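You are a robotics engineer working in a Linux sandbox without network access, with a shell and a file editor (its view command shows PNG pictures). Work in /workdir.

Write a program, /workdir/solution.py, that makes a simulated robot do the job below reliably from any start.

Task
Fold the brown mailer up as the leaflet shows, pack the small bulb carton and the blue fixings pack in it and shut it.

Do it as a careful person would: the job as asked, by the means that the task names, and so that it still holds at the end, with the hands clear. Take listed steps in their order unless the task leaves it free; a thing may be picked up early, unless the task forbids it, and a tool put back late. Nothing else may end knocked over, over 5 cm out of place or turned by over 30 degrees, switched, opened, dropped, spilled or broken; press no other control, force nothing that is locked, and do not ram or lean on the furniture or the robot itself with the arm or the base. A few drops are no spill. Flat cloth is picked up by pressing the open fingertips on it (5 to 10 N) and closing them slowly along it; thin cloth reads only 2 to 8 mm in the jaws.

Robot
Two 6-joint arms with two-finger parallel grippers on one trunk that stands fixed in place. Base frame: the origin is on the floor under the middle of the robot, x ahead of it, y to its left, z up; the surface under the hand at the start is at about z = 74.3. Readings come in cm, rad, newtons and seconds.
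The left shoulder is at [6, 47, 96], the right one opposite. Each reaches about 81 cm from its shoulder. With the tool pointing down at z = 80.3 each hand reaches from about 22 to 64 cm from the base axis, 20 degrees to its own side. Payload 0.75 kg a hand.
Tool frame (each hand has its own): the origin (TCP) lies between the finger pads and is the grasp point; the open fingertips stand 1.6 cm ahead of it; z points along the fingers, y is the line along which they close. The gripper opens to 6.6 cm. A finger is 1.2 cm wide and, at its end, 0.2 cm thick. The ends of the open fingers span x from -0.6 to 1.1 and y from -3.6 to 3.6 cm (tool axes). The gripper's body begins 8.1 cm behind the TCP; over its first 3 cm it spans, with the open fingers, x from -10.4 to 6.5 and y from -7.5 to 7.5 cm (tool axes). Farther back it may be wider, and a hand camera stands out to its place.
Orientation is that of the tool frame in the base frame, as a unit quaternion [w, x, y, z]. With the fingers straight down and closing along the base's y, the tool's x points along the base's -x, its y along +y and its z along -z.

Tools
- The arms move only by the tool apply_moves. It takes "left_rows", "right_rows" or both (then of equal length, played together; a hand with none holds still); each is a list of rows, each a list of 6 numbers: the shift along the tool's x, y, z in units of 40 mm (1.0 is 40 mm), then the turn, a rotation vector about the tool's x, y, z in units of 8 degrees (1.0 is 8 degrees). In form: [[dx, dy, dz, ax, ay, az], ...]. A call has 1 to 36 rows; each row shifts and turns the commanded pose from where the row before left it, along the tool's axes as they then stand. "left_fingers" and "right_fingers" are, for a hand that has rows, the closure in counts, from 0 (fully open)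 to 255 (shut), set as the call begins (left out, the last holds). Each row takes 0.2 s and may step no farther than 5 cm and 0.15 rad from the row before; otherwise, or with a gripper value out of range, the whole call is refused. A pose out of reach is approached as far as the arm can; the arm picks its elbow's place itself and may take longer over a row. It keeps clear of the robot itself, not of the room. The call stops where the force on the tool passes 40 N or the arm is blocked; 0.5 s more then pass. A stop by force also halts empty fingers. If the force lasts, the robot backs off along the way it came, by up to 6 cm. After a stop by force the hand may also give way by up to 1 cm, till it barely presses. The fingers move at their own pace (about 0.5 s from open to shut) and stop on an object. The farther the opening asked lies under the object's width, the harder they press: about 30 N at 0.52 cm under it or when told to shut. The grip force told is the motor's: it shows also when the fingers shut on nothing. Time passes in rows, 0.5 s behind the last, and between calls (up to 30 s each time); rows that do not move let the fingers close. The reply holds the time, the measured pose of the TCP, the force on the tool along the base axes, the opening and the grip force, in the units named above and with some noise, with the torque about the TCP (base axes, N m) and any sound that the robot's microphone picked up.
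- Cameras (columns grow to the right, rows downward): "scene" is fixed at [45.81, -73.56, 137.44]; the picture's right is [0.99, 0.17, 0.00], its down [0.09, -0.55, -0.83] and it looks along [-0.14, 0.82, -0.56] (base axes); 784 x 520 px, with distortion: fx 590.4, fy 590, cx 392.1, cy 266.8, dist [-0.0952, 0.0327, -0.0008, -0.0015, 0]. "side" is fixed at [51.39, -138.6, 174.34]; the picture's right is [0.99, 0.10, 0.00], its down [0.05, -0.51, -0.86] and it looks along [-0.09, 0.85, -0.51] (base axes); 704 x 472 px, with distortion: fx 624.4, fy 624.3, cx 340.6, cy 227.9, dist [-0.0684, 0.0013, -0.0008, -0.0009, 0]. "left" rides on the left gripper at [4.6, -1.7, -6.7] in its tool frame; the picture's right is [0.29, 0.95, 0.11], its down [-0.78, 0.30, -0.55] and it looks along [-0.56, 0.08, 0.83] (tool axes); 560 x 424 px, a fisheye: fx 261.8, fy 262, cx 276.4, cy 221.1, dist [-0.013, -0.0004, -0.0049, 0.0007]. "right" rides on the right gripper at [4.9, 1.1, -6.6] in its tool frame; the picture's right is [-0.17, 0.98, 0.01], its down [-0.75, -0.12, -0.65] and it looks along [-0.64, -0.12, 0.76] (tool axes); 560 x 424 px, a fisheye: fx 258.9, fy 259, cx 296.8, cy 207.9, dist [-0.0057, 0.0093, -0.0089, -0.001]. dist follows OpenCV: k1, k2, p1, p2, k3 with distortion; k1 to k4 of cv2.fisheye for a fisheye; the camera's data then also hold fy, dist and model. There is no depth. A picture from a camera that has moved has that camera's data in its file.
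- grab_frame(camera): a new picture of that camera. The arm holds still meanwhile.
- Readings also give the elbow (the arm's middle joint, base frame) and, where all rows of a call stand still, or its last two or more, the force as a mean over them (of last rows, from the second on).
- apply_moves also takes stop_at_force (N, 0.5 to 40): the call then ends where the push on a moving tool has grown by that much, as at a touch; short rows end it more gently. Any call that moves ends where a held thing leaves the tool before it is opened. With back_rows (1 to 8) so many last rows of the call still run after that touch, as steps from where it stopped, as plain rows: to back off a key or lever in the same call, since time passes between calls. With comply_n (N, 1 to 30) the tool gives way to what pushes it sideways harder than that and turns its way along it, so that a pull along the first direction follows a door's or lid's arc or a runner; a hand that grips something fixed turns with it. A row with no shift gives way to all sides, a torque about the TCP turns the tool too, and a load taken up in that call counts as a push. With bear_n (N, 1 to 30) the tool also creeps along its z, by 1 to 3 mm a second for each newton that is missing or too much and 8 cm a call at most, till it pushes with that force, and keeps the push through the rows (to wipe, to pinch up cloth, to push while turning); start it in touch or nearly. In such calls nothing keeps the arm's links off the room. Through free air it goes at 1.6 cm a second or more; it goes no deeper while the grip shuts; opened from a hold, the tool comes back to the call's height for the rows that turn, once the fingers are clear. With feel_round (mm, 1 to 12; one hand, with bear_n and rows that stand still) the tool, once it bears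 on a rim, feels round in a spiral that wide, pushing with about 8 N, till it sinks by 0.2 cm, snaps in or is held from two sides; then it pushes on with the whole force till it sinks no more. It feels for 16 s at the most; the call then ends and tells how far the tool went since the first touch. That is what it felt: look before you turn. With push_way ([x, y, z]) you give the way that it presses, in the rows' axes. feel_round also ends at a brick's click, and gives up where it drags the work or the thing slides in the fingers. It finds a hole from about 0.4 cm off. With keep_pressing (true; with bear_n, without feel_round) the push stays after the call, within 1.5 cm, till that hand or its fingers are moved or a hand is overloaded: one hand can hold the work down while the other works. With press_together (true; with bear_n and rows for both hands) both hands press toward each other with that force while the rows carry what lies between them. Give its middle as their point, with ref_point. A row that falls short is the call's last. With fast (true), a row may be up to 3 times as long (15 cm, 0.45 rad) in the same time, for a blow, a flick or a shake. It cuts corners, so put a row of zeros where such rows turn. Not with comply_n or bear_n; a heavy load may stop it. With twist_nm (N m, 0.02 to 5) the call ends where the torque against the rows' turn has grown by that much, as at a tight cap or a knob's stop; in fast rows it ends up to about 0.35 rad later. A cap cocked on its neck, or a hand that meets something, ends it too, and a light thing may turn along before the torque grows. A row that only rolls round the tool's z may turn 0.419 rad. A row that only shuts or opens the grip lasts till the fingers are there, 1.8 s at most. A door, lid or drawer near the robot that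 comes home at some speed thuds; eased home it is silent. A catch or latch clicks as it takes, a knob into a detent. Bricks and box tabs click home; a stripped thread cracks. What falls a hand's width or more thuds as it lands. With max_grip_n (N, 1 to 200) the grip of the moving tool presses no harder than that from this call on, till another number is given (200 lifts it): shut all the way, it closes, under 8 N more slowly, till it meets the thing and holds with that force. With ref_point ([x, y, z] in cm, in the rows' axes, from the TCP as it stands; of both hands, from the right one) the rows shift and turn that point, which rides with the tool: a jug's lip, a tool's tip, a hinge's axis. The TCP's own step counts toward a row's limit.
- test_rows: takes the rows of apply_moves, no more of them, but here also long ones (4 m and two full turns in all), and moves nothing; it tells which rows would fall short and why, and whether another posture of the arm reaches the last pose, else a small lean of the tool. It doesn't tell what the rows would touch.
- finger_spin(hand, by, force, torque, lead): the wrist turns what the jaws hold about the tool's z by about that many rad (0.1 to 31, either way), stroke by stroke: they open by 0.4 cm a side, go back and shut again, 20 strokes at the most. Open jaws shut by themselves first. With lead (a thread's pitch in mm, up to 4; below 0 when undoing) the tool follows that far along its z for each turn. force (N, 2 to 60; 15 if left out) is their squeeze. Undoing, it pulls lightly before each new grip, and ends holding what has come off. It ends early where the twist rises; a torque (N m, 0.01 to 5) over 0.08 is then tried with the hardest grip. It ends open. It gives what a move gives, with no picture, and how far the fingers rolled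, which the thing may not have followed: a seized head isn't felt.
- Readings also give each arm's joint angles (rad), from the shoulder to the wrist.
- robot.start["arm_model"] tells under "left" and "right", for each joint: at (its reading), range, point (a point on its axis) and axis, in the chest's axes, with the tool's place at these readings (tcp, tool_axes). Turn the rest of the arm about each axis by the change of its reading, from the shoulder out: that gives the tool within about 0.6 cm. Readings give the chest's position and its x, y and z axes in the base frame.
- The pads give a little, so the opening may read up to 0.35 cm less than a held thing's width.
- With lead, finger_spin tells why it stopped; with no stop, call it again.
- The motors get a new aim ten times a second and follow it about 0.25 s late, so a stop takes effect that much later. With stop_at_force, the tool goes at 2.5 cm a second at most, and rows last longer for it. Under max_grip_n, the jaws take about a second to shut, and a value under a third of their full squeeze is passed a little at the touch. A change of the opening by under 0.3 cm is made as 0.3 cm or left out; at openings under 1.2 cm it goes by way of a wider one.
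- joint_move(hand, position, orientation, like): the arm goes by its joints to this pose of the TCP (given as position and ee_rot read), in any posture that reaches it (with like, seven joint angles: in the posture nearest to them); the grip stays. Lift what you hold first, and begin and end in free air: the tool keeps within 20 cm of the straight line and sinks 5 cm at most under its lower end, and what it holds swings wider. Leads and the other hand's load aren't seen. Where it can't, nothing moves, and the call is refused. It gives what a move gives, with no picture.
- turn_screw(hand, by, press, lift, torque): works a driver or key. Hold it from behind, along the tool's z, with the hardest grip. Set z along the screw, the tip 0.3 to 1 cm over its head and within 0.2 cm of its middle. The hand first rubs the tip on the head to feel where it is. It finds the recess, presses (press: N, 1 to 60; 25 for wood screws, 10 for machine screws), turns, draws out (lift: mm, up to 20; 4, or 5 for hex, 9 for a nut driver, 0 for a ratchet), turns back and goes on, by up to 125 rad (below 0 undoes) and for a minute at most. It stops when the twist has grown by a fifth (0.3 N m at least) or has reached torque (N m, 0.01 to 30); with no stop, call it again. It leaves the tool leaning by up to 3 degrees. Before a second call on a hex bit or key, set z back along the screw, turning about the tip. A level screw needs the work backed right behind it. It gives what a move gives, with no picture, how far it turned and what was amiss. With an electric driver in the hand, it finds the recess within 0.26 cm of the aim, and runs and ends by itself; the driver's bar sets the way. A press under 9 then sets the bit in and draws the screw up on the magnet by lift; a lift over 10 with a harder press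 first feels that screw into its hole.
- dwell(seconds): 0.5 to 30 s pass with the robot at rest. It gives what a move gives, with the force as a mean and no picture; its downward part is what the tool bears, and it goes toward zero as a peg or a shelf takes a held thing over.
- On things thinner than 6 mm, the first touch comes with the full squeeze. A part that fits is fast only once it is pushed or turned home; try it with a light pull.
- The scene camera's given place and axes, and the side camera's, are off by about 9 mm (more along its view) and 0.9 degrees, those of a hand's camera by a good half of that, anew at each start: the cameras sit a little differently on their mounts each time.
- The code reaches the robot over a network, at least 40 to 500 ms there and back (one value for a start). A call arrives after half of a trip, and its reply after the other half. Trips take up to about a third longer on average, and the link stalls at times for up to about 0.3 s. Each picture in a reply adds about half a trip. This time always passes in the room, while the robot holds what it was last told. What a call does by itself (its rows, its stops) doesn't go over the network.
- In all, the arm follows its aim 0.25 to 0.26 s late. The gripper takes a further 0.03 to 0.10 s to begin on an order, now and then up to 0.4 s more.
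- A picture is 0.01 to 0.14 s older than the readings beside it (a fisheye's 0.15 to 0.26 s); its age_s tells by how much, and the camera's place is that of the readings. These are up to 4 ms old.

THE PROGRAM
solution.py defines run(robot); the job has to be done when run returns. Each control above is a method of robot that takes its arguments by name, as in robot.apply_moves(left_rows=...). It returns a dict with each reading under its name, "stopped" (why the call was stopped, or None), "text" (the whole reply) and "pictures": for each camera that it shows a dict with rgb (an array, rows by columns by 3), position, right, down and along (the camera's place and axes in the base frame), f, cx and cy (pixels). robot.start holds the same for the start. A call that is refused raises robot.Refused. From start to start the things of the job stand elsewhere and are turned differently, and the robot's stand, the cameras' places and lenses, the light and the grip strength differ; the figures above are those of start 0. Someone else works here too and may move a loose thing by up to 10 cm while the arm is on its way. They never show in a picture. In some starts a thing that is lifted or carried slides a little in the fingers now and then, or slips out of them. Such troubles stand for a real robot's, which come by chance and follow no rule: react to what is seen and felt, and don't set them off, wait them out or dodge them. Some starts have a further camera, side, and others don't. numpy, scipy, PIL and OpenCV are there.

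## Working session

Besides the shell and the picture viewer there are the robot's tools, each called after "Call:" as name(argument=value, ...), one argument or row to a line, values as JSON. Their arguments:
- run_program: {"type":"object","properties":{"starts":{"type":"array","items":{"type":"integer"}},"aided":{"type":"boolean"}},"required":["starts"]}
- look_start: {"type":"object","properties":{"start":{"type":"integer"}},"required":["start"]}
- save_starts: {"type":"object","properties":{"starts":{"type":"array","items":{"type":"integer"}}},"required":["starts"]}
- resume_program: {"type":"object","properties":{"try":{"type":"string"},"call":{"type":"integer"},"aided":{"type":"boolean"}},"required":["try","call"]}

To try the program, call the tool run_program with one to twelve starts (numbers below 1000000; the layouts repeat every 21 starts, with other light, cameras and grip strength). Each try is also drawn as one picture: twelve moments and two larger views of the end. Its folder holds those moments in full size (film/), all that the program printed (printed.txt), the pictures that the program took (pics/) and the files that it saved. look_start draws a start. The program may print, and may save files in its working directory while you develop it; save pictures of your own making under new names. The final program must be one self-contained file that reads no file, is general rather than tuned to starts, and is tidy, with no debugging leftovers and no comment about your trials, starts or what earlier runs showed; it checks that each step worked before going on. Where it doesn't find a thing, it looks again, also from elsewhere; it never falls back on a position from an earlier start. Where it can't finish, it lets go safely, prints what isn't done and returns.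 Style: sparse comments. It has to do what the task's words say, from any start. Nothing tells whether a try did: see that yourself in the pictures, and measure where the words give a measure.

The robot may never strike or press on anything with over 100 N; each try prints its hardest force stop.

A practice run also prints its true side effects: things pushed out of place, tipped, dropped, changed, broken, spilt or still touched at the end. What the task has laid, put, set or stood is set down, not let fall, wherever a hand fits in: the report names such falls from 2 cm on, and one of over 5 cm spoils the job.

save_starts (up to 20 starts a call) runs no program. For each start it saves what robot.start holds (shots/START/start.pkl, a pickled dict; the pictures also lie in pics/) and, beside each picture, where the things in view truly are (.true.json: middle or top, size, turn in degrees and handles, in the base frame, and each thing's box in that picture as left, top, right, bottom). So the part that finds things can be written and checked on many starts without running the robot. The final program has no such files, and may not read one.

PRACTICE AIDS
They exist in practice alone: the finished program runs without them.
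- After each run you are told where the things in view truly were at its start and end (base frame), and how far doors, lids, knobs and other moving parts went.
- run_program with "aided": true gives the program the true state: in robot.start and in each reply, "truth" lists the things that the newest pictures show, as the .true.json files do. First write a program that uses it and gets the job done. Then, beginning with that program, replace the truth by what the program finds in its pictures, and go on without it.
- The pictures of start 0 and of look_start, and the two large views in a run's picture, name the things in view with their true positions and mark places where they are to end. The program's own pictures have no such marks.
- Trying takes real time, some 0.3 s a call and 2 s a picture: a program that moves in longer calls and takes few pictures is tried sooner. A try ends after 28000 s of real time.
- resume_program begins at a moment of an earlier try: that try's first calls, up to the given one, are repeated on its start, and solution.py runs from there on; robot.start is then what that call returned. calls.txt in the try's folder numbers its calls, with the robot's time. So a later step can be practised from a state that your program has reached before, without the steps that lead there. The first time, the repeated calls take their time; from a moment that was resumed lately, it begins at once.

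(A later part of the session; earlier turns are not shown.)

Call:
run_program(
  starts=[12,14,19],
)

```text
start 12: the program ran to its end; ended at 1298 s after 633 calls; force stops 0; side effects: none; picture: runs/059_start12/film.png
truly, at the start (base frame, cm): brown mailer middle [34.0, -6.4, 74.1], turned -88.0 degrees; small bulb carton middle [31.1, -35.5, 75.4], turned -76.0 degrees; brown mailer inside top [34.4, -6.4, 74.2], turned -88.0 degrees; blue fixings pack middle [35.5, 29.2, 74.8], turned -104.0 degrees; brown mailer right inner wall middle [34.5, -25.1, 74.1], turned to 0.0 degrees (shut 90.0, open 0.0); brown mailer right wall top middle [34.4, -21.9, 74.1], turned to 0.0 degrees (shut 90.0, open 0.0); brown mailer right back ear middle [42.5, -17.5, 74.1], turned to 0.0 degrees (shut 90.0, open 0.0); brown mailer left front ear middle [25.5, 4.7, 74.1], turned to -0.0 degrees (shut 90.0, open 0.0); brown mailer left outer wall middle [33.6, 5.8, 74.1], turned to -0.0 degrees (shut 90.0, open 0.0); brown mailer left wall top middle [33.5, 9.1, 74.1], turned to 0.0 degrees (shut 90.0, open 0.0); brown mailer right outer wall middle [34.3, -18.7, 74.1], turned to -0.0 degrees (shut 90.0, open 0.0); brown mailer right lid wing middle [50.8, -16.3, 74.1], turned to 0.0 degrees (shut 90.0, open 0.0); brown mailer left inner wall middle [33.4, 12.2, 74.1], turned to 0.0 degrees (shut 90.0, open 0.0); brown mailer front wall middle [25.7, -6.7, 74.1], turned to 0.0 degrees (shut 90.0, open 0.0); red work t-shirt middle [69.9, -37.5, 78.3], its own corners (two of the hem, then the upper outer ends) [[69.5, -28.1, 74.3], [71.8, -38.7, 74.1], [57.4, -29.0, 75.1], [76.2, -30.9, 74.1]], the middle of its top edge [66.3, -48.4, 74.4], 12%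 lying open; brown mailer left back ear middle [41.8, 5.2, 74.1], turned to 0.0 degrees (shut 90.0, open 0.0)
truly, at the end (base frame, cm): brown mailer middle [34.2, 0.2, 74.1], turned -85.0 degrees; small bulb carton middle [35.0, -3.9, 75.7], turned 4.0 degrees; brown mailer inside top [34.6, 0.3, 74.2], turned -85.0 degrees; blue fixings pack middle [34.9, 3.7, 75.1], turned -177.0 degrees; brown mailer right wall top middle [35.0, -8.8, 80.0], turned to 80.1 degrees (shut 90.0, open 0.0); brown mailer left wall top middle [33.4, 9.2, 79.9], turned to 83.0 degrees (shut 90.0, open 0.0); brown mailer left back ear middle [36.4, 9.4, 76.8], turned to 89.5 degrees (shut 90.0, open 0.0); brown mailer right outer wall middle [35.0, -9.1, 77.0], turned to 89.6 degrees (shut 90.0, open 0.0); brown mailer left outer wall middle [33.4, 9.5, 77.0], turned to 89.6 degrees (shut 90.0, open 0.0); brown mailer right inner wall middle [34.9, -8.4, 77.2], turned to 99.1 degrees (shut 90.0, open 0.0); brown mailer left inner wall middle [33.5, 8.8, 77.1], turned to 96.3 degrees (shut 90.0, open 0.0); brown mailer left lid wing middle [33.6, 8.3, 77.6], turned to 92.9 degrees (shut 90.0, open 0.0); brown mailer right lid wing middle [35.0, -7.8, 77.6], turned to 95.3 degrees (shut 90.0, open 0.0); brown mailer right back ear middle [37.9, -8.5, 76.8], turned to 89.5 degrees (shut 90.0, open 0.0); brown mailer right front ear middle [31.9, -9.0, 76.9], turned to 89.5 degrees (shut 90.0, open 0.0); brown mailer left front ear middle [30.4, 8.9, 76.9], turned to 89.5 degrees (shut 90.0, open 0.0)
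truly, parts that move: brown mailer right inner wall turns from 90 (shut) to 0 (open) degrees: 0 at the start, 0 to 108.4 on the way, 99.1 at the end; brown mailer right wall top turns from 90 (shut) to 0 (open) degrees: 0 at the start, -0.1 to 99.1 on the way, 80.1 at the end; brown mailer right back ear turns from 90 (shut) to 0 (open) degrees: 0 at the start, -27.6 to 151.1 on the way, 89.5 at the end; brown mailer left front ear turns from 90 (shut) to 0 (open) degrees: -0 at the start, -22.2 to 159.6 on the way, 89.5 at the end; brown mailer left outer wall turns from 90 (shut) to 0 (open) degrees: -0 at the start, -0.1 to 90.5 on the way, 89.6 at the end; brown mailer left wall top turns from 90 (shut) to 0 (open) degrees: 0 at the start, -0.1 to 98.9 on the way, 83 at the end; brown mailer right outer wall turns from 90 (shut) to 0 (open) degrees: -0 at the start, -0.1 to 90.5 on the way, 89.6 at the end; brown mailer right lid wing turns from 90 (shut) to 0 (open) degrees: 0 at the start, 0 to 165.1 on the way, 95.3 at the end
The mailer is folded, packed and shut.

start 14: the program ran to its end; ended at 1244 s after 645 calls; force stops 0; side effects: none; picture: runs/059_start14/film.png
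truly, at the start (base frame, cm): brown mailer middle [38.6, -6.1, 74.7], turned -106.0 degrees; small bulb carton middle [36.7, -35.5, 76.2], turned -110.0 degrees; brown mailer inside top [39.0, -6.2, 74.8], turned -106.0 degrees; blue fixings pack middle [36.9, 21.5, 75.5], turned -67.0 degrees; brown mailer left front ear middle [33.8, 7.1, 74.7], turned to -0.0 degrees (shut 90.0, open 0.0); brown mailer right back ear middle [43.4, -19.2, 74.7], turned to 0.0 degrees (shut 90.0, open 0.0); brown mailer right lid wing middle [51.7, -20.5, 74.7], turned to 0.0 degrees (shut 90.0, open 0.0); brown mailer left outer wall middle [41.9, 5.7, 74.7], turned to -0.0 degrees (shut 90.0, open 0.0); brown mailer right inner wall middle [33.5, -24.1, 74.7], turned to 0.0 degrees (shut 90.0, open 0.0); brown mailer right wall top middle [34.4, -21.0, 74.7], turned to 0.0 degrees (shut 90.0, open 0.0); brown mailer front wall middle [30.6, -3.8, 74.7], turned to 0.0 degrees (shut 90.0, open 0.0); brown mailer left wall top middle [42.8, 8.8, 74.7], turned to 0.0 degrees (shut 90.0, open 0.0); brown mailer right outer wall middle [35.3, -17.9, 74.7], turned to -0.0 degrees (shut 90.0, open 0.0); brown mailer left inner wall middle [43.7, 11.9, 74.7], turned to 0.0 degrees (shut 90.0, open 0.0); brown mailer left back ear middle [49.5, 2.6, 74.7], turned to 0.0 degrees (shut 90.0, open 0.0); brown mailer back wall middle [46.6, -8.3, 74.7], turned to -0.0 degrees (shut 90.0, open 0.0)
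truly, at the end (base frame, cm): brown mailer middle [35.8, 0.6, 74.7], turned -87.0 degrees; small bulb carton middle [36.6, -3.2, 76.5], turned 3.0 degrees; brown mailer inside top [36.2, 0.7, 74.8], turned -87.0 degrees; blue fixings pack middle [36.3, 4.2, 75.8], turned -177.0 degrees; brown mailer right wall top middle [36.4, -8.4, 80.5], turned to 80.1 degrees (shut 90.0, open 0.0); brown mailer left wall top middle [35.3, 9.6, 80.5], turned to 84.6 degrees (shut 90.0, open 0.0); brown mailer right outer wall middle [36.4, -8.7, 77.6], turned to 89.6 degrees (shut 90.0, open 0.0); brown mailer right inner wall middle [36.3, -8.0, 77.7], turned to 99.0 degrees (shut 90.0, open 0.0); brown mailer left outer wall middle [35.2, 10.0, 77.6], turned to 89.5 degrees (shut 90.0, open 0.0); brown mailer right back ear middle [39.3, -8.2, 77.4], turned to 89.5 degrees (shut 90.0, open 0.0); brown mailer left back ear middle [38.2, 9.8, 77.4], turned to 89.5 degrees (shut 90.0, open 0.0); brown mailer right lid wing middle [36.4, -7.4, 78.1], turned to 95.3 degrees (shut 90.0, open 0.0); brown mailer left lid wing middle [35.4, 8.7, 78.1], turned to 92.0 degrees (shut 90.0, open 0.0); brown mailer left inner wall middle [35.3, 9.3, 77.7], turned to 94.7 degrees (shut 90.0, open 0.0); brown mailer right front ear middle [33.3, -8.5, 77.5], turned to 89.5 degrees (shut 90.0, open 0.0); brown mailer left front ear middle [32.2, 9.4, 77.5], turned to 89.5 degrees (shut 90.0, open 0.0)
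truly, parts that move: brown mailer left front ear turns from 90 (shut) to 0 (open) degrees: -0 at the start, -22.1 to 162.1 on the way, 89.5 at the end; brown mailer right back ear turns from 90 (shut) to 0 (open) degrees: 0 at the start, -31.7 to 152.8 on the way, 89.5 at the end; brown mailer right lid wing turns from 90 (shut) to 0 (open) degrees: 0 at the start, 0 to 165.6 on the way, 95.3 at the end; brown mailer left outer wall turns from 90 (shut) to 0 (open) degrees: -0 at the start, -0.1 to 90.5 on the way, 89.5 at the end; brown mailer right inner wall turns from 90 (shut) to 0 (open) degrees: 0 at the start, 0 to 108.2 on the way, 99 at the end; brown mailer right wall top turns from 90 (shut) to 0 (open) degrees: 0 at the start, -0.4 to 99.2 on the way, 80.1 at the end; brown mailer front wall turns from 90 (shut) to 0 (open) degrees: 0 at the start, 0 to 146 on the way, 89.2 at the end; brown mailer left wall top turns from 90 (shut) to 0 (open) degrees: 0 at the start, -0.2 to 99 on the way, 84.6 at the end
The mailer is folded, packed and shut.

start 19: the program ran to its end; ended at 584 s after 307 calls; force stops 0; side effects: none; picture: runs/059_start19/film.png
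truly, at the start (base frame, cm): brown mailer middle [38.5, 7.6, 74.2], turned -109.0 degrees; small bulb carton middle [36.5, 29.1, 75.5], turned -77.0 degrees; brown mailer inside top [38.9, 7.5, 74.3], turned -109.0 degrees; blue fixings pack middle [40.3, -28.8, 74.9], turned -42.0 degrees; brown mailer left front ear middle [34.4, 21.0, 74.2], turned to -0.0 degrees (shut 90.0, open 0.0); brown mailer left outer wall middle [42.4, 19.2, 74.2], turned to -0.0 degrees (shut 90.0, open 0.0); brown mailer right inner wall middle [32.5, -10.0, 74.2], turned to 0.0 degrees (shut 90.0, open 0.0); brown mailer left wall top middle [43.5, 22.3, 74.2], turned to 0.0 degrees (shut 90.0, open 0.0); brown mailer right wall top middle [33.5, -7.0, 74.2], turned to 0.0 degrees (shut 90.0, open 0.0); brown mailer front wall middle [30.7, 10.3, 74.2], turned to 0.0 degrees (shut 90.0, open 0.0); brown mailer right outer wall middle [34.5, -4.0, 74.2], turned to -0.0 degrees (shut 90.0, open 0.0); brown mailer left inner wall middle [44.5, 25.3, 74.2], turned to 0.0 degrees (shut 90.0, open 0.0); brown mailer left back ear middle [49.9, 15.7, 74.2], turned to 0.0 degrees (shut 90.0, open 0.0); brown mailer right back ear middle [42.5, -5.8, 74.2], turned to 0.0 degrees (shut 90.0, open 0.0); brown mailer right front ear middle [27.1, -0.5, 74.2], turned to -0.0 degrees (shut 90.0, open 0.0); brown mailer back wall middle [46.4, 4.9, 74.2], turned to -0.0 degrees (shut 90.0, open 0.0)
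truly, at the end (base frame, cm): brown mailer middle [42.7, -2.4, 74.2], turned -89.0 degrees; small bulb carton middle [27.5, 32.6, 75.5], turned -79.0 degrees; brown mailer inside top [43.1, -2.4, 74.3], turned -89.0 degrees; blue fixings pack middle [45.4, -28.8, 74.9], turned -42.0 degrees; brown mailer left inner wall middle [42.2, 16.2, 74.8], turned to 10.9 degrees (shut 90.0, open 0.0); brown mailer left wall top middle [42.3, 13.1, 74.2], turned to 1.0 degrees (shut 90.0, open 0.0); brown mailer left back ear middle [48.4, 9.1, 76.9], turned to -5.6 degrees (shut 90.0, open 0.0); brown mailer left outer wall middle [42.4, 9.9, 74.2], turned to -0.0 degrees (shut 90.0, open 0.0); brown mailer left lid wing middle [49.3, 8.1, 85.2], turned to 1.4 degrees (shut 90.0, open 0.0); brown mailer left front ear middle [36.4, 8.7, 76.9], turned to -15.1 degrees (shut 90.0, open 0.0); brown mailer back wall middle [48.5, -2.3, 77.1], turned to 81.9 degrees (shut 90.0, open 0.0); brown mailer lid middle [49.6, -2.2, 85.1], turned to 0.3 degrees (shut 90.0, open 0.0); brown mailer front wall middle [37.2, -2.5, 77.1], turned to 89.1 degrees (shut 90.0, open 0.0); brown mailer right lid wing middle [49.8, -12.5, 85.2], turned to 1.3 degrees (shut 90.0, open 0.0); brown mailer tuck flap middle [50.7, -2.2, 92.8], turned to -0.0 degrees (shut 90.0, open 0.0); brown mailer right inner wall middle [43.1, -21.0, 74.8], turned to 11.3 degrees (shut 90.0, open 0.0)
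truly, parts that move: brown mailer left front ear turns from 90 (shut) to 0 (open) degrees: -0 at the start, -31.8 to 0.4 on the way, -15.1 at the end; brown mailer left outer wall turns from 90 (shut) to 0 (open) degrees: -0 at the start, -0.1 to 0.2 on the way, -0 at the end; brown mailer right inner wall turns from 90 (shut) to 0 (open) degrees: 0 at the start, 0 to 28.6 on the way, 11.3 at the end; brown mailer left wall top turns from 90 (shut) to 0 (open) degrees: 0 at the start, -0.2 to 1.9 on the way, 1 at the end; brown mailer right wall top turns from 90 (shut) to 0 (open) degrees: 0 at the start, -0.1 to 0.6 on the way, 0.5 at the end; brown mailer front wall turns from 90 (shut) to 0 (open) degrees: 0 at the start, 0 to 149.4 on the way, 89.1 at the end; brown mailer right outer wall turns from 90 (shut) to 0 (open) degrees: -0 at the start, -0.1 to 4 on the way, -0 at the end; brown mailer left inner wall turns from 90 (shut) to 0 (open) degrees: 0 at the start, 0 to 27.8 on the way, 10.9 at the end
Stopped: the front panel does not stay folded. Not done: raising the front and back walls, folding the side walls, packing the bulb carton, packing the fixings pack, shutting the lid.
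```

```bash
cd /workdir && tail -n 3 runs/059*/printed.txt
```

```text
==> runs/059_start12/printed.txt <==
The mailer is folded, packed and shut.

==> runs/059_start14/printed.txt <==
The mailer is folded, packed and shut.

==> runs/059_start19/printed.txt <==
Stopped: the front panel does not stay folded. Not done: raising the front and back walls, folding the side walls, packing the bulb carton, packing the fixings pack, shutting the lid.
```

```bash
cd /workdir && ls runs/059_start19/pics | tail -14; python - <<'E'
import cv2,numpy as np,glob
P=sorted(glob.glob('/workdir/runs/059_start19/pics/*.png'))[-6:]
im=[cv2.imread(p) for p in P]
cv2.imwrite('/workdir/tmp/a.png',np.vstack([np.hstack(im[0:2]),np.hstack(im[4:6])]))
E
tail -60 runs/059_start19/calls.txt | awk '{printf "%s:%s%s ",$1,$2,substr($4,1,1)}'
```

```text
298_right.json
298_right.png
318_right.json
318_right.png
320_right.json
320_right.png
331_right.json
331_right.png
333_right.json
333_right.png
345_right.json
345_right.png
347_right.json
347_right.png
248:439.9a 249:443.3a 250:447.0d 251:448.8a 252:450.6a 253:451.9a 254:452.0g 255:454.7a 256:454.9g 257:457.6a 258:457.7g 259:459.2a 260:461.7a 261:463.1a 262:464.2a 263:466.0a 264:467.0a 265:471.5a 266:473.2a 267:475.8a 268:478.4a 269:481.1a 270:482.5a 271:489.0a 272:499.6d 273:502.1a 274:502.9a 275:506.0a 276:506.1g 277:508.8a 278:508.9g 279:510.7a 280:514.6a 281:516.6a 282:517.7a 283:521.5a 284:532.2d 285:534.6a 286:535.7a 287:538.8a 288:538.9g 289:541.6a 290:541.8g 291:543.4a 292:547.5a 293:549.5a 294:550.6a 295:554.6a 296:555.7a 297:566.3d 298:568.8a 299:570.1a 300:573.2a 301:573.3g 302:576.0a 303:576.2g 304:578.7a 305:580.5a 306:581.7a 307:583.6a 
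```

View /workdir/tmp/a.png

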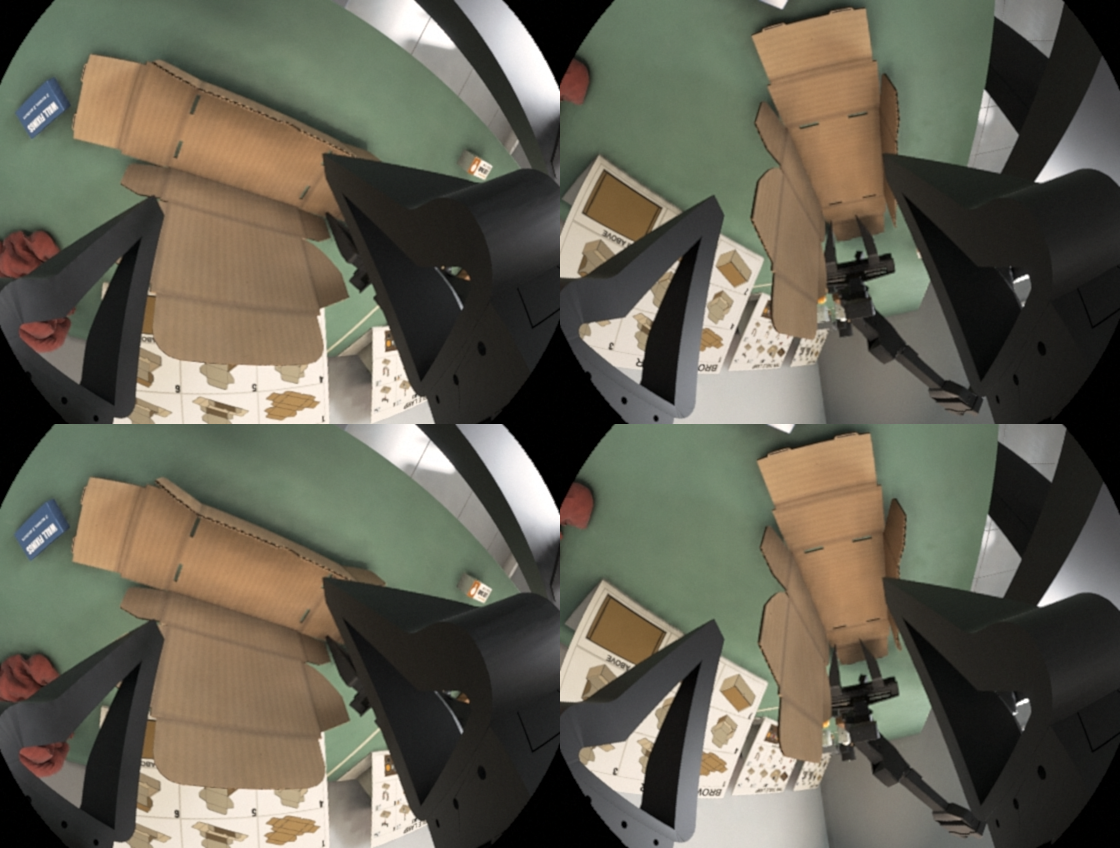

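```bash
cd /workdir && ls && ls dev src && wc -l src/*.py && cat src/00_base.py src/10_arm.py src/20_model.py
```

```text
dev
pics
runs
shots
solution.py
src
start0
tmp
dev:
__pycache__
a_clamp.py
a_ear.py
a_ear2.py
a_hold.py
a_wall.py
base.py
build
cal1.py
cal2.py
clear.py
dry
dry.py
ed.py
env.py
exp.py
fing.py
full
h.py
head.txt
jl.py
kin.py
lib.py
mk
model.py
o
obs.py
opt.py
pick_cal.py
show.py
srch.py
t1.py
t2.py
t_cal.py
t_col.py
t_e2.py
t_ear.py
t_fo.py
t_in.py
t_in2.py
t_it.py
t_items.py
t_pry.py
tr.py
util.py
v_it.py
v_ob.py

src:
00_base.py
10_arm.py
20_model.py
30_vision.py
33_items.py
35_track.py
40_rig.py
50_job.py
   97 src/00_base.py
  152 src/10_arm.py
   82 src/20_model.py
  246 src/30_vision.py
   59 src/33_items.py
  144 src/35_track.py
  171 src/40_rig.py
  710 src/50_job.py
 1661 total
"""Fold the brown mailer, pack the bulb carton and the fixings pack, and shut it.

Lengths are in cm. The mailer's frame has its origin on the table under the middle of the
base, u towards the lid, v to the left. A hand's pose is that of the point between its
fingertips. Moves are written for the right side and mirrored for the left.
"""
from collections import namedtuple
from contextlib import suppress

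import cv2
import numpy as np
from scipy.ndimage import map_coordinates
from scipy.optimize import least_squares
from scipy.spatial.distance import cdist
from scipy.spatial.transform import Rotation

X, Y, Z = np.eye(3)
SIDE = {"left": 1.0, "right": -1.0}
OTHER = {"left": "right", "right": "left"}
MIRROR = np.diag([1.0, -1.0, 1.0, 1.0])
rad, deg = np.radians, np.degrees


class Stuck(Exception):
    """A step that could not be done."""


def unit(v):
    v = np.asarray(v, float)
    return v / np.maximum(np.linalg.norm(v, axis=-1, keepdims=True), 1e-12)


def rotation(w):
    return cv2.Rodrigues(np.asarray(w, float))[0]


def turn_between(A, B):
    return Rotation.from_matrix(A[:3, :3].T @ B[:3, :3]).as_rotvec()


def pose(R=None, p=(0, 0, 0)):
    T = np.eye(4)
    if R is not None:
        T[:3, :3] = R
    T[:3, 3] = p
    return T


def shifted(T, by):
    return pose(T[:3, :3], T[:3, 3] + by)


def inv(T):
    return pose(T[:3, :3].T, -T[:3, :3].T @ T[:3, 3])


def apply(T, points):
    return np.asarray(points, float) @ T[:3, :3].T + T[:3, 3]


def about(point, axis, angle):
    R = rotation(np.asarray(axis, float) * angle)
    return pose(R, np.asarray(point, float) - R @ point)


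def flat_pose(x, y, z, yaw):
    return pose(rotation(Z * yaw), (x, y, z))


def levelled(T, z):
    return flat_pose(T[0, 3], T[1, 3], z, np.arctan2(T[1, 0], T[0, 0]))


def blend(A, B, t):
    return pose(A[:3, :3] @ rotation(t * turn_between(A, B)), (1 - t) * A[:3, 3] + t * B[:3, 3])


def axes_from(z, x):
    z = unit(z)
    x = unit(np.asarray(x, float) - np.dot(x, z) * z)
    return np.array([x, np.cross(z, x), z]).T


def tool(lean_u, lean_v, heading):
    """Axes of a tool that points down, its x at a heading, then tipped towards +u and +v."""
    h = rad(heading)
    return rotation(rad([lean_v, -lean_u, 0])) @ axes_from(-Z, (np.cos(h), np.sin(h), 0))


def sided(hand, T):
    return T if hand == "right" else MIRROR @ T @ MIRROR


def between(keys, x):
    """The rest of a table's row, interpolated over its first column."""
    first, *others = np.array(keys, float).T
    return [np.interp(x, first, column) for column in others]
# Arms

UPPER_ARM, FOREARM, CRANK = 30.59, 30.0, 0.1956
TIP = np.array([0.36, 0.0, 1.6])
WRIST_TO_TIP = TIP + 20.0 * Z
JOINT_STIFFNESS = np.array([62.0, 240.0, 250.0, 100.0, 140.0, 12.0])
WIDE = 6.6
PLATFORM = np.array([(-40, 17), (-70, 70), (79.3, 83.3)], float)
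BODY = np.array([[(-3.2, 1.6), (-7.5, 7.5), (-10.5, -7.2)],
                 [(-11, -3), (-2.3, 2.3), (-13.5, -8.5)],
                 [(2, 6.6), (-1.5, 3.2), (-9.3, -6.2)],
                 [(-3, 2.5), (-2.5, 2.5), (-23, -10)]]) - TIP[:, None]


def shoulder(hand):
    return np.array([6.0, 47.0 * SIDE[hand], 96.0])


def chain(hand, q):
    """Hand pose, joint axes and points on those axes."""
    m = -SIDE[hand]
    R0 = rotation(Z * m * q[0])
    elbow = shoulder(hand) + R0 @ rotation(Y * (q[1] + CRANK)) @ Z * UPPER_ARM
    R1 = R0 @ rotation(Y * (q[1] + q[2]))
    wrist = elbow + R1[:, 2] * FOREARM
    R2 = R1 @ rotation(Z * m * q[3])
    R = R2 @ rotation(Y * q[4]) @ rotation(Z * m * q[5])
    axes = np.array([m * Z, R0[:, 1], R0[:, 1], m * R1[:, 2], R2[:, 1], m * R[:, 2]])
    points = np.array([shoulder(hand), shoulder(hand), elbow, wrist, wrist, wrist])
    return pose(R, wrist + R @ WRIST_TO_TIP), axes, points


def joints(hand, T):
    w = apply(T, -WRIST_TO_TIP) - shoulder(hand)
    d = np.clip(np.linalg.norm(w), 5.0, UPPER_ARM + FOREARM - 1e-3)
    waist = np.arctan2(w[1], w[0])
    lean = np.arctan2(np.hypot(w[0], w[1]), w[2])
    excess = UPPER_ARM ** 2 - FOREARM ** 2
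    upper = lean - np.arccos((d * d + excess) / (2 * UPPER_ARM * d)) - CRANK
    fore = lean + np.arccos((d * d - excess) / (2 * FOREARM * d))
    R = (rotation(Z * waist) @ rotation(Y * fore)).T @ T[:3, :3]
    m = -SIDE[hand]
    return np.array([m * waist, upper, fore - upper, m * np.arctan2(R[1, 2], R[0, 2]),
                     np.arccos(np.clip(R[2, 2], -1, 1)), m * np.arctan2(R[2, 1], -R[2, 0])])


def joint_room(q):
    """Least distance in rad from a joint's end, a straight elbow or a straight wrist."""
    return min(1.15 - q[1], q[2] - 0.55, 2.75 - q[2], 2.9 - abs(q[3]), q[4] - 0.2, 2.0 - q[4],
               2.92 - abs(q[5]))


def finger_section(back):
    """Extent (x from, x to, y from, y to) of a finger, so far behind its tip."""
    return (np.interp(back, [0, 3, 6.6], [-0.5, -1.55, -3.4]),
            np.interp(back, [0, 3, 4.7, 6.6], [0.5, 1.1, 1.45, 2.0]),
            np.interp(back, [0, 3, 8.8], [0, 0.28, 1.1]),
            np.interp(back, [0, 3, 5, 6.7], [0.2, 1.45, 2.2, 2.6]))


def finger_points(opening, pitch=0.5):
    back = np.arange(0, 8.8, pitch)
    x0, x1, y0, y1 = finger_section(back)
    return np.vstack([np.c_[x, s * (opening / 2 + y), -back]
                      for s in (1, -1) for x in (x0, x1) for y in (y0, y1)])


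def box_points(box):
    grid = np.stack(np.meshgrid(*[np.linspace(a, b, int((b - a) / 2) + 2) for a, b in box]), -1)
    grid = grid.reshape(-1, 3)
    return grid[((grid == box[:, 0]) | (grid == box[:, 1])).sum(1) >= 2]


BODY_POINTS = np.vstack([box_points(box) for box in BODY])


def hand_points(hand, T, opening):
    return apply(T, np.vstack([BODY_POINTS * [1, -SIDE[hand], 1], finger_points(opening, 1.5)]))


def outside(excess):
    return np.linalg.norm(np.maximum(excess, 0), axis=-1) + np.minimum(excess.max(-1), 0)


def box_distance(points, box):
    return outside(np.maximum(box[..., 0] - points, points - box[..., 1]))


def body_distance(hand, T, points):
    local = apply(inv(T), points) * [1, -SIDE[hand], 1]
    return box_distance(local[:, None], BODY).min()


def finger_distance(T, opening, points):
    x, y, z = apply(inv(T), points).T
    y = np.abs(y) - opening / 2
    x0, x1, y0, y1 = finger_section(-z)
    return outside(np.c_[np.maximum(x0 - x, x - x1) * 0.95, np.maximum(y0 - y, (y - y1) * 0.92),
                         np.maximum(z, -z - 8.8)]).min()


class Arm:
    """One arm: its calibration, and the rows that make its soft joints follow a path."""

    def __init__(self, hand, reply):
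        self.hand = hand
        self.offset = np.zeros(6)
        self.drag = np.zeros(6)
        self.trim = np.zeros(6)
        self.read(reply)
        self.width = self.opening
        self.mount = self.palette = None
        self.resync()

    def read(self, reply):
        self.q = np.delete(np.asarray(reply[self.hand + "_joint angles"], float), 2)
        self.opening = reply[self.hand + "_opening"]
        self.felt = np.asarray(reply[self.hand + "_contact_force"], float)

    @property
    def pose(self):
        return chain(self.hand, self.q + self.offset)[0]

    def resync(self, stopped=False):
        self.goal, self.push = self.pose, np.zeros(3)
        self.sent = chain(self.hand, self.q)[0] @ pose(None, -TIP) if stopped else self.command(self.goal, self.push)

    def command(self, T, push):
        """The TCP pose to ask for so that the hand rests at T and pushes with that force."""
        q = joints(self.hand, T)
        _, axes, points = chain(self.hand, q)
        reach = 0.6 * np.sin(q[1] + 0.2) + 0.4 * np.sin(q[1] + q[2]) - 0.75
        sag = np.array([0, 17 + 28 * reach, 6, 0, 0, 0]) / 1000
        friction = np.array([2, 13 + 12 * reach, 7.5, 3, 4, 3]) / 1000
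        strain = np.cross(axes, T[:3, 3] - points) @ push / 100 / JOINT_STIFFNESS
        aim = q - self.offset - sag + self.drag * friction + strain + self.trim
        return chain(self.hand, aim)[0] @ pose(None, -TIP)

    def correct(self, most=0.02):
        """Learns from where the arm came to rest."""
        miss = joints(self.hand, self.goal) - self.offset - self.q
        self.trim = np.clip(self.trim + 0.85 * miss, -most, most)

    def row(self, T, push):
        moved = joints(self.hand, T) - joints(self.hand, self.goal)
        self.drag = np.clip(self.drag + moved / 0.005, -1, 1)
        self.goal, self.push = T, push
        aim = self.command(T, push)
        shift, turn = apply(inv(self.sent), aim[:3, 3]), turn_between(self.sent, aim)
        part = 1 / max(1.0, np.linalg.norm(shift) / 4.9, np.linalg.norm(turn) / 0.148)
        self.sent = self.sent @ pose(rotation(turn * part), shift * part)
        return [float(v) for v in np.r_[shift / 4, turn / rad(8)] * part]
# The mailer

CARD = 0.3


def blank_panels():
    """name: (parent, point on the crease, crease axis, outline), as the blank lies flat."""
    def both(half):
        return half + [(u, -v) for u, v in half[::-1]]

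    notch = [(-11.15 + 0.95 * np.sin(a), 0.95 * np.cos(a)) for a in rad([0, 35, 70])]
    tuck = [(26.83, 5.4), (26.7, 6.3), (26.1, 7.2), (25, 7.6), (21.71, 7.75)]
    ear = [(5.65, 8.99), (10.95, 8.99), (10.8, 11.3), (9.3, 13.75), (6.1, 13.75), (5.65, 13.2)]
    wing = [(11.4, 8.2), (20.85, 8.2), (19.25, 12.92), (15.85, 12.92), (13.9, 11.7), (13, 11.05),
            (12.1, 10), (11.55, 9)]
    outer = [(-5.55, 9.33), (5.55, 9.33), (5.55, 15.14), (-5.55, 15.14)]
    top = [(-5.15, 15.14), (5.15, 15.14), (5.15, 15.82), (-5.15, 15.82)]
    inner = [(-5.15, 15.82), (5.15, 15.82), (4.87, 21.25), (-4.87, 21.25)]
    panels = {
        "base": (None, None, None, both([(5.4, 9.33), (-5.4, 9.33)])),
        "front": ("base", (-5.4, 0), Y, both([(-5.4, 8.99), (-11.15, 8.99)] + notch)),
        "back": ("base", (5.4, 0), -Y, both([(11.22, 8.99), (5.4, 8.99)])),
        "lid": ("back", (11.22, 0), -Y, both([(21.71, 8.2), (11.22, 8.2)])),
        "tuck": ("lid", (21.71, 0), -Y, both(tuck)),
    }
    for side, s in SIDE.items():
        for name, parent, outline in (
                ("back ear", "back", ear), ("front ear", "front", [(-u, v) for u, v in ear[::-1]]),
                ("wing", "lid", wing), ("outer", "base", outer),
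                ("top", side + " outer", top), ("inner", side + " top", inner)):
            crease = (0, s * min(v for _, v in outline))
            panels[f"{side} {name}"] = (parent, crease, s * X, [(u, s * v) for u, v in outline][::int(s)])
    return panels


PANELS = blank_panels()
CREASES = list(PANELS)[1:]
OUTLINES = {name: np.array(panel[3], float) for name, panel in PANELS.items()}


def named(side, panel):
    return panel if panel in PANELS else f"{side} {panel}".replace("_", " ")


def fold(angles):
    """Pose of each panel in the mailer's frame, for crease angles in degrees."""
    frames = {"base": np.eye(4)}
    for name in CREASES:
        parent, point, axis, _ = PANELS[name]
        frames[name] = frames[parent] @ about([*point, CARD / 2], axis, rad(angles.get(name, 0.0)))
    return frames


def depth_in(name, point):
    return cv2.pointPolygonTest(OUTLINES[name].astype(np.float32), (float(point[0]), float(point[1])), True)


def rim(name, pitch):
    """Points along a panel's outline, and the outward directions there."""
    points, normals = [], []
    for a, b in zip(OUTLINES[name], np.roll(OUTLINES[name], -1, 0)):
        count = int(np.linalg.norm(b - a) / pitch + 0.5)
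        along = unit(b - a)
        points += [[*(a + (b - a) * (k + 0.5) / count), CARD / 2] for k in range(count)]
        normals += [[along[1], -along[0], 0]] * count
    return np.array(points), np.array(normals)


def face(name, pitch):
    low, high = OUTLINES[name].min(0), OUTLINES[name].max(0)
    us, vs = [np.linspace(a, b, int((b - a) / pitch) + 3)[1:-1] for a, b in zip(low, high)]
    return np.array([(u, v, CARD / 2) for u in us for v in vs if depth_in(name, (u, v)) > 0.2])


RIMS = {name: rim(name, 0.5) for name in PANELS}
SURFACE = {name: np.vstack([np.c_[outline, np.full(len(outline), CARD / 2)], rim(name, 0.8)[0], face(name, 1.6)])
           for name, outline in OUTLINES.items()}


def card_points(angles, skip=()):
    frames = fold(angles)
    return np.vstack([apply(frames[name], SURFACE[name]) for name in PANELS if name not in skip])
```

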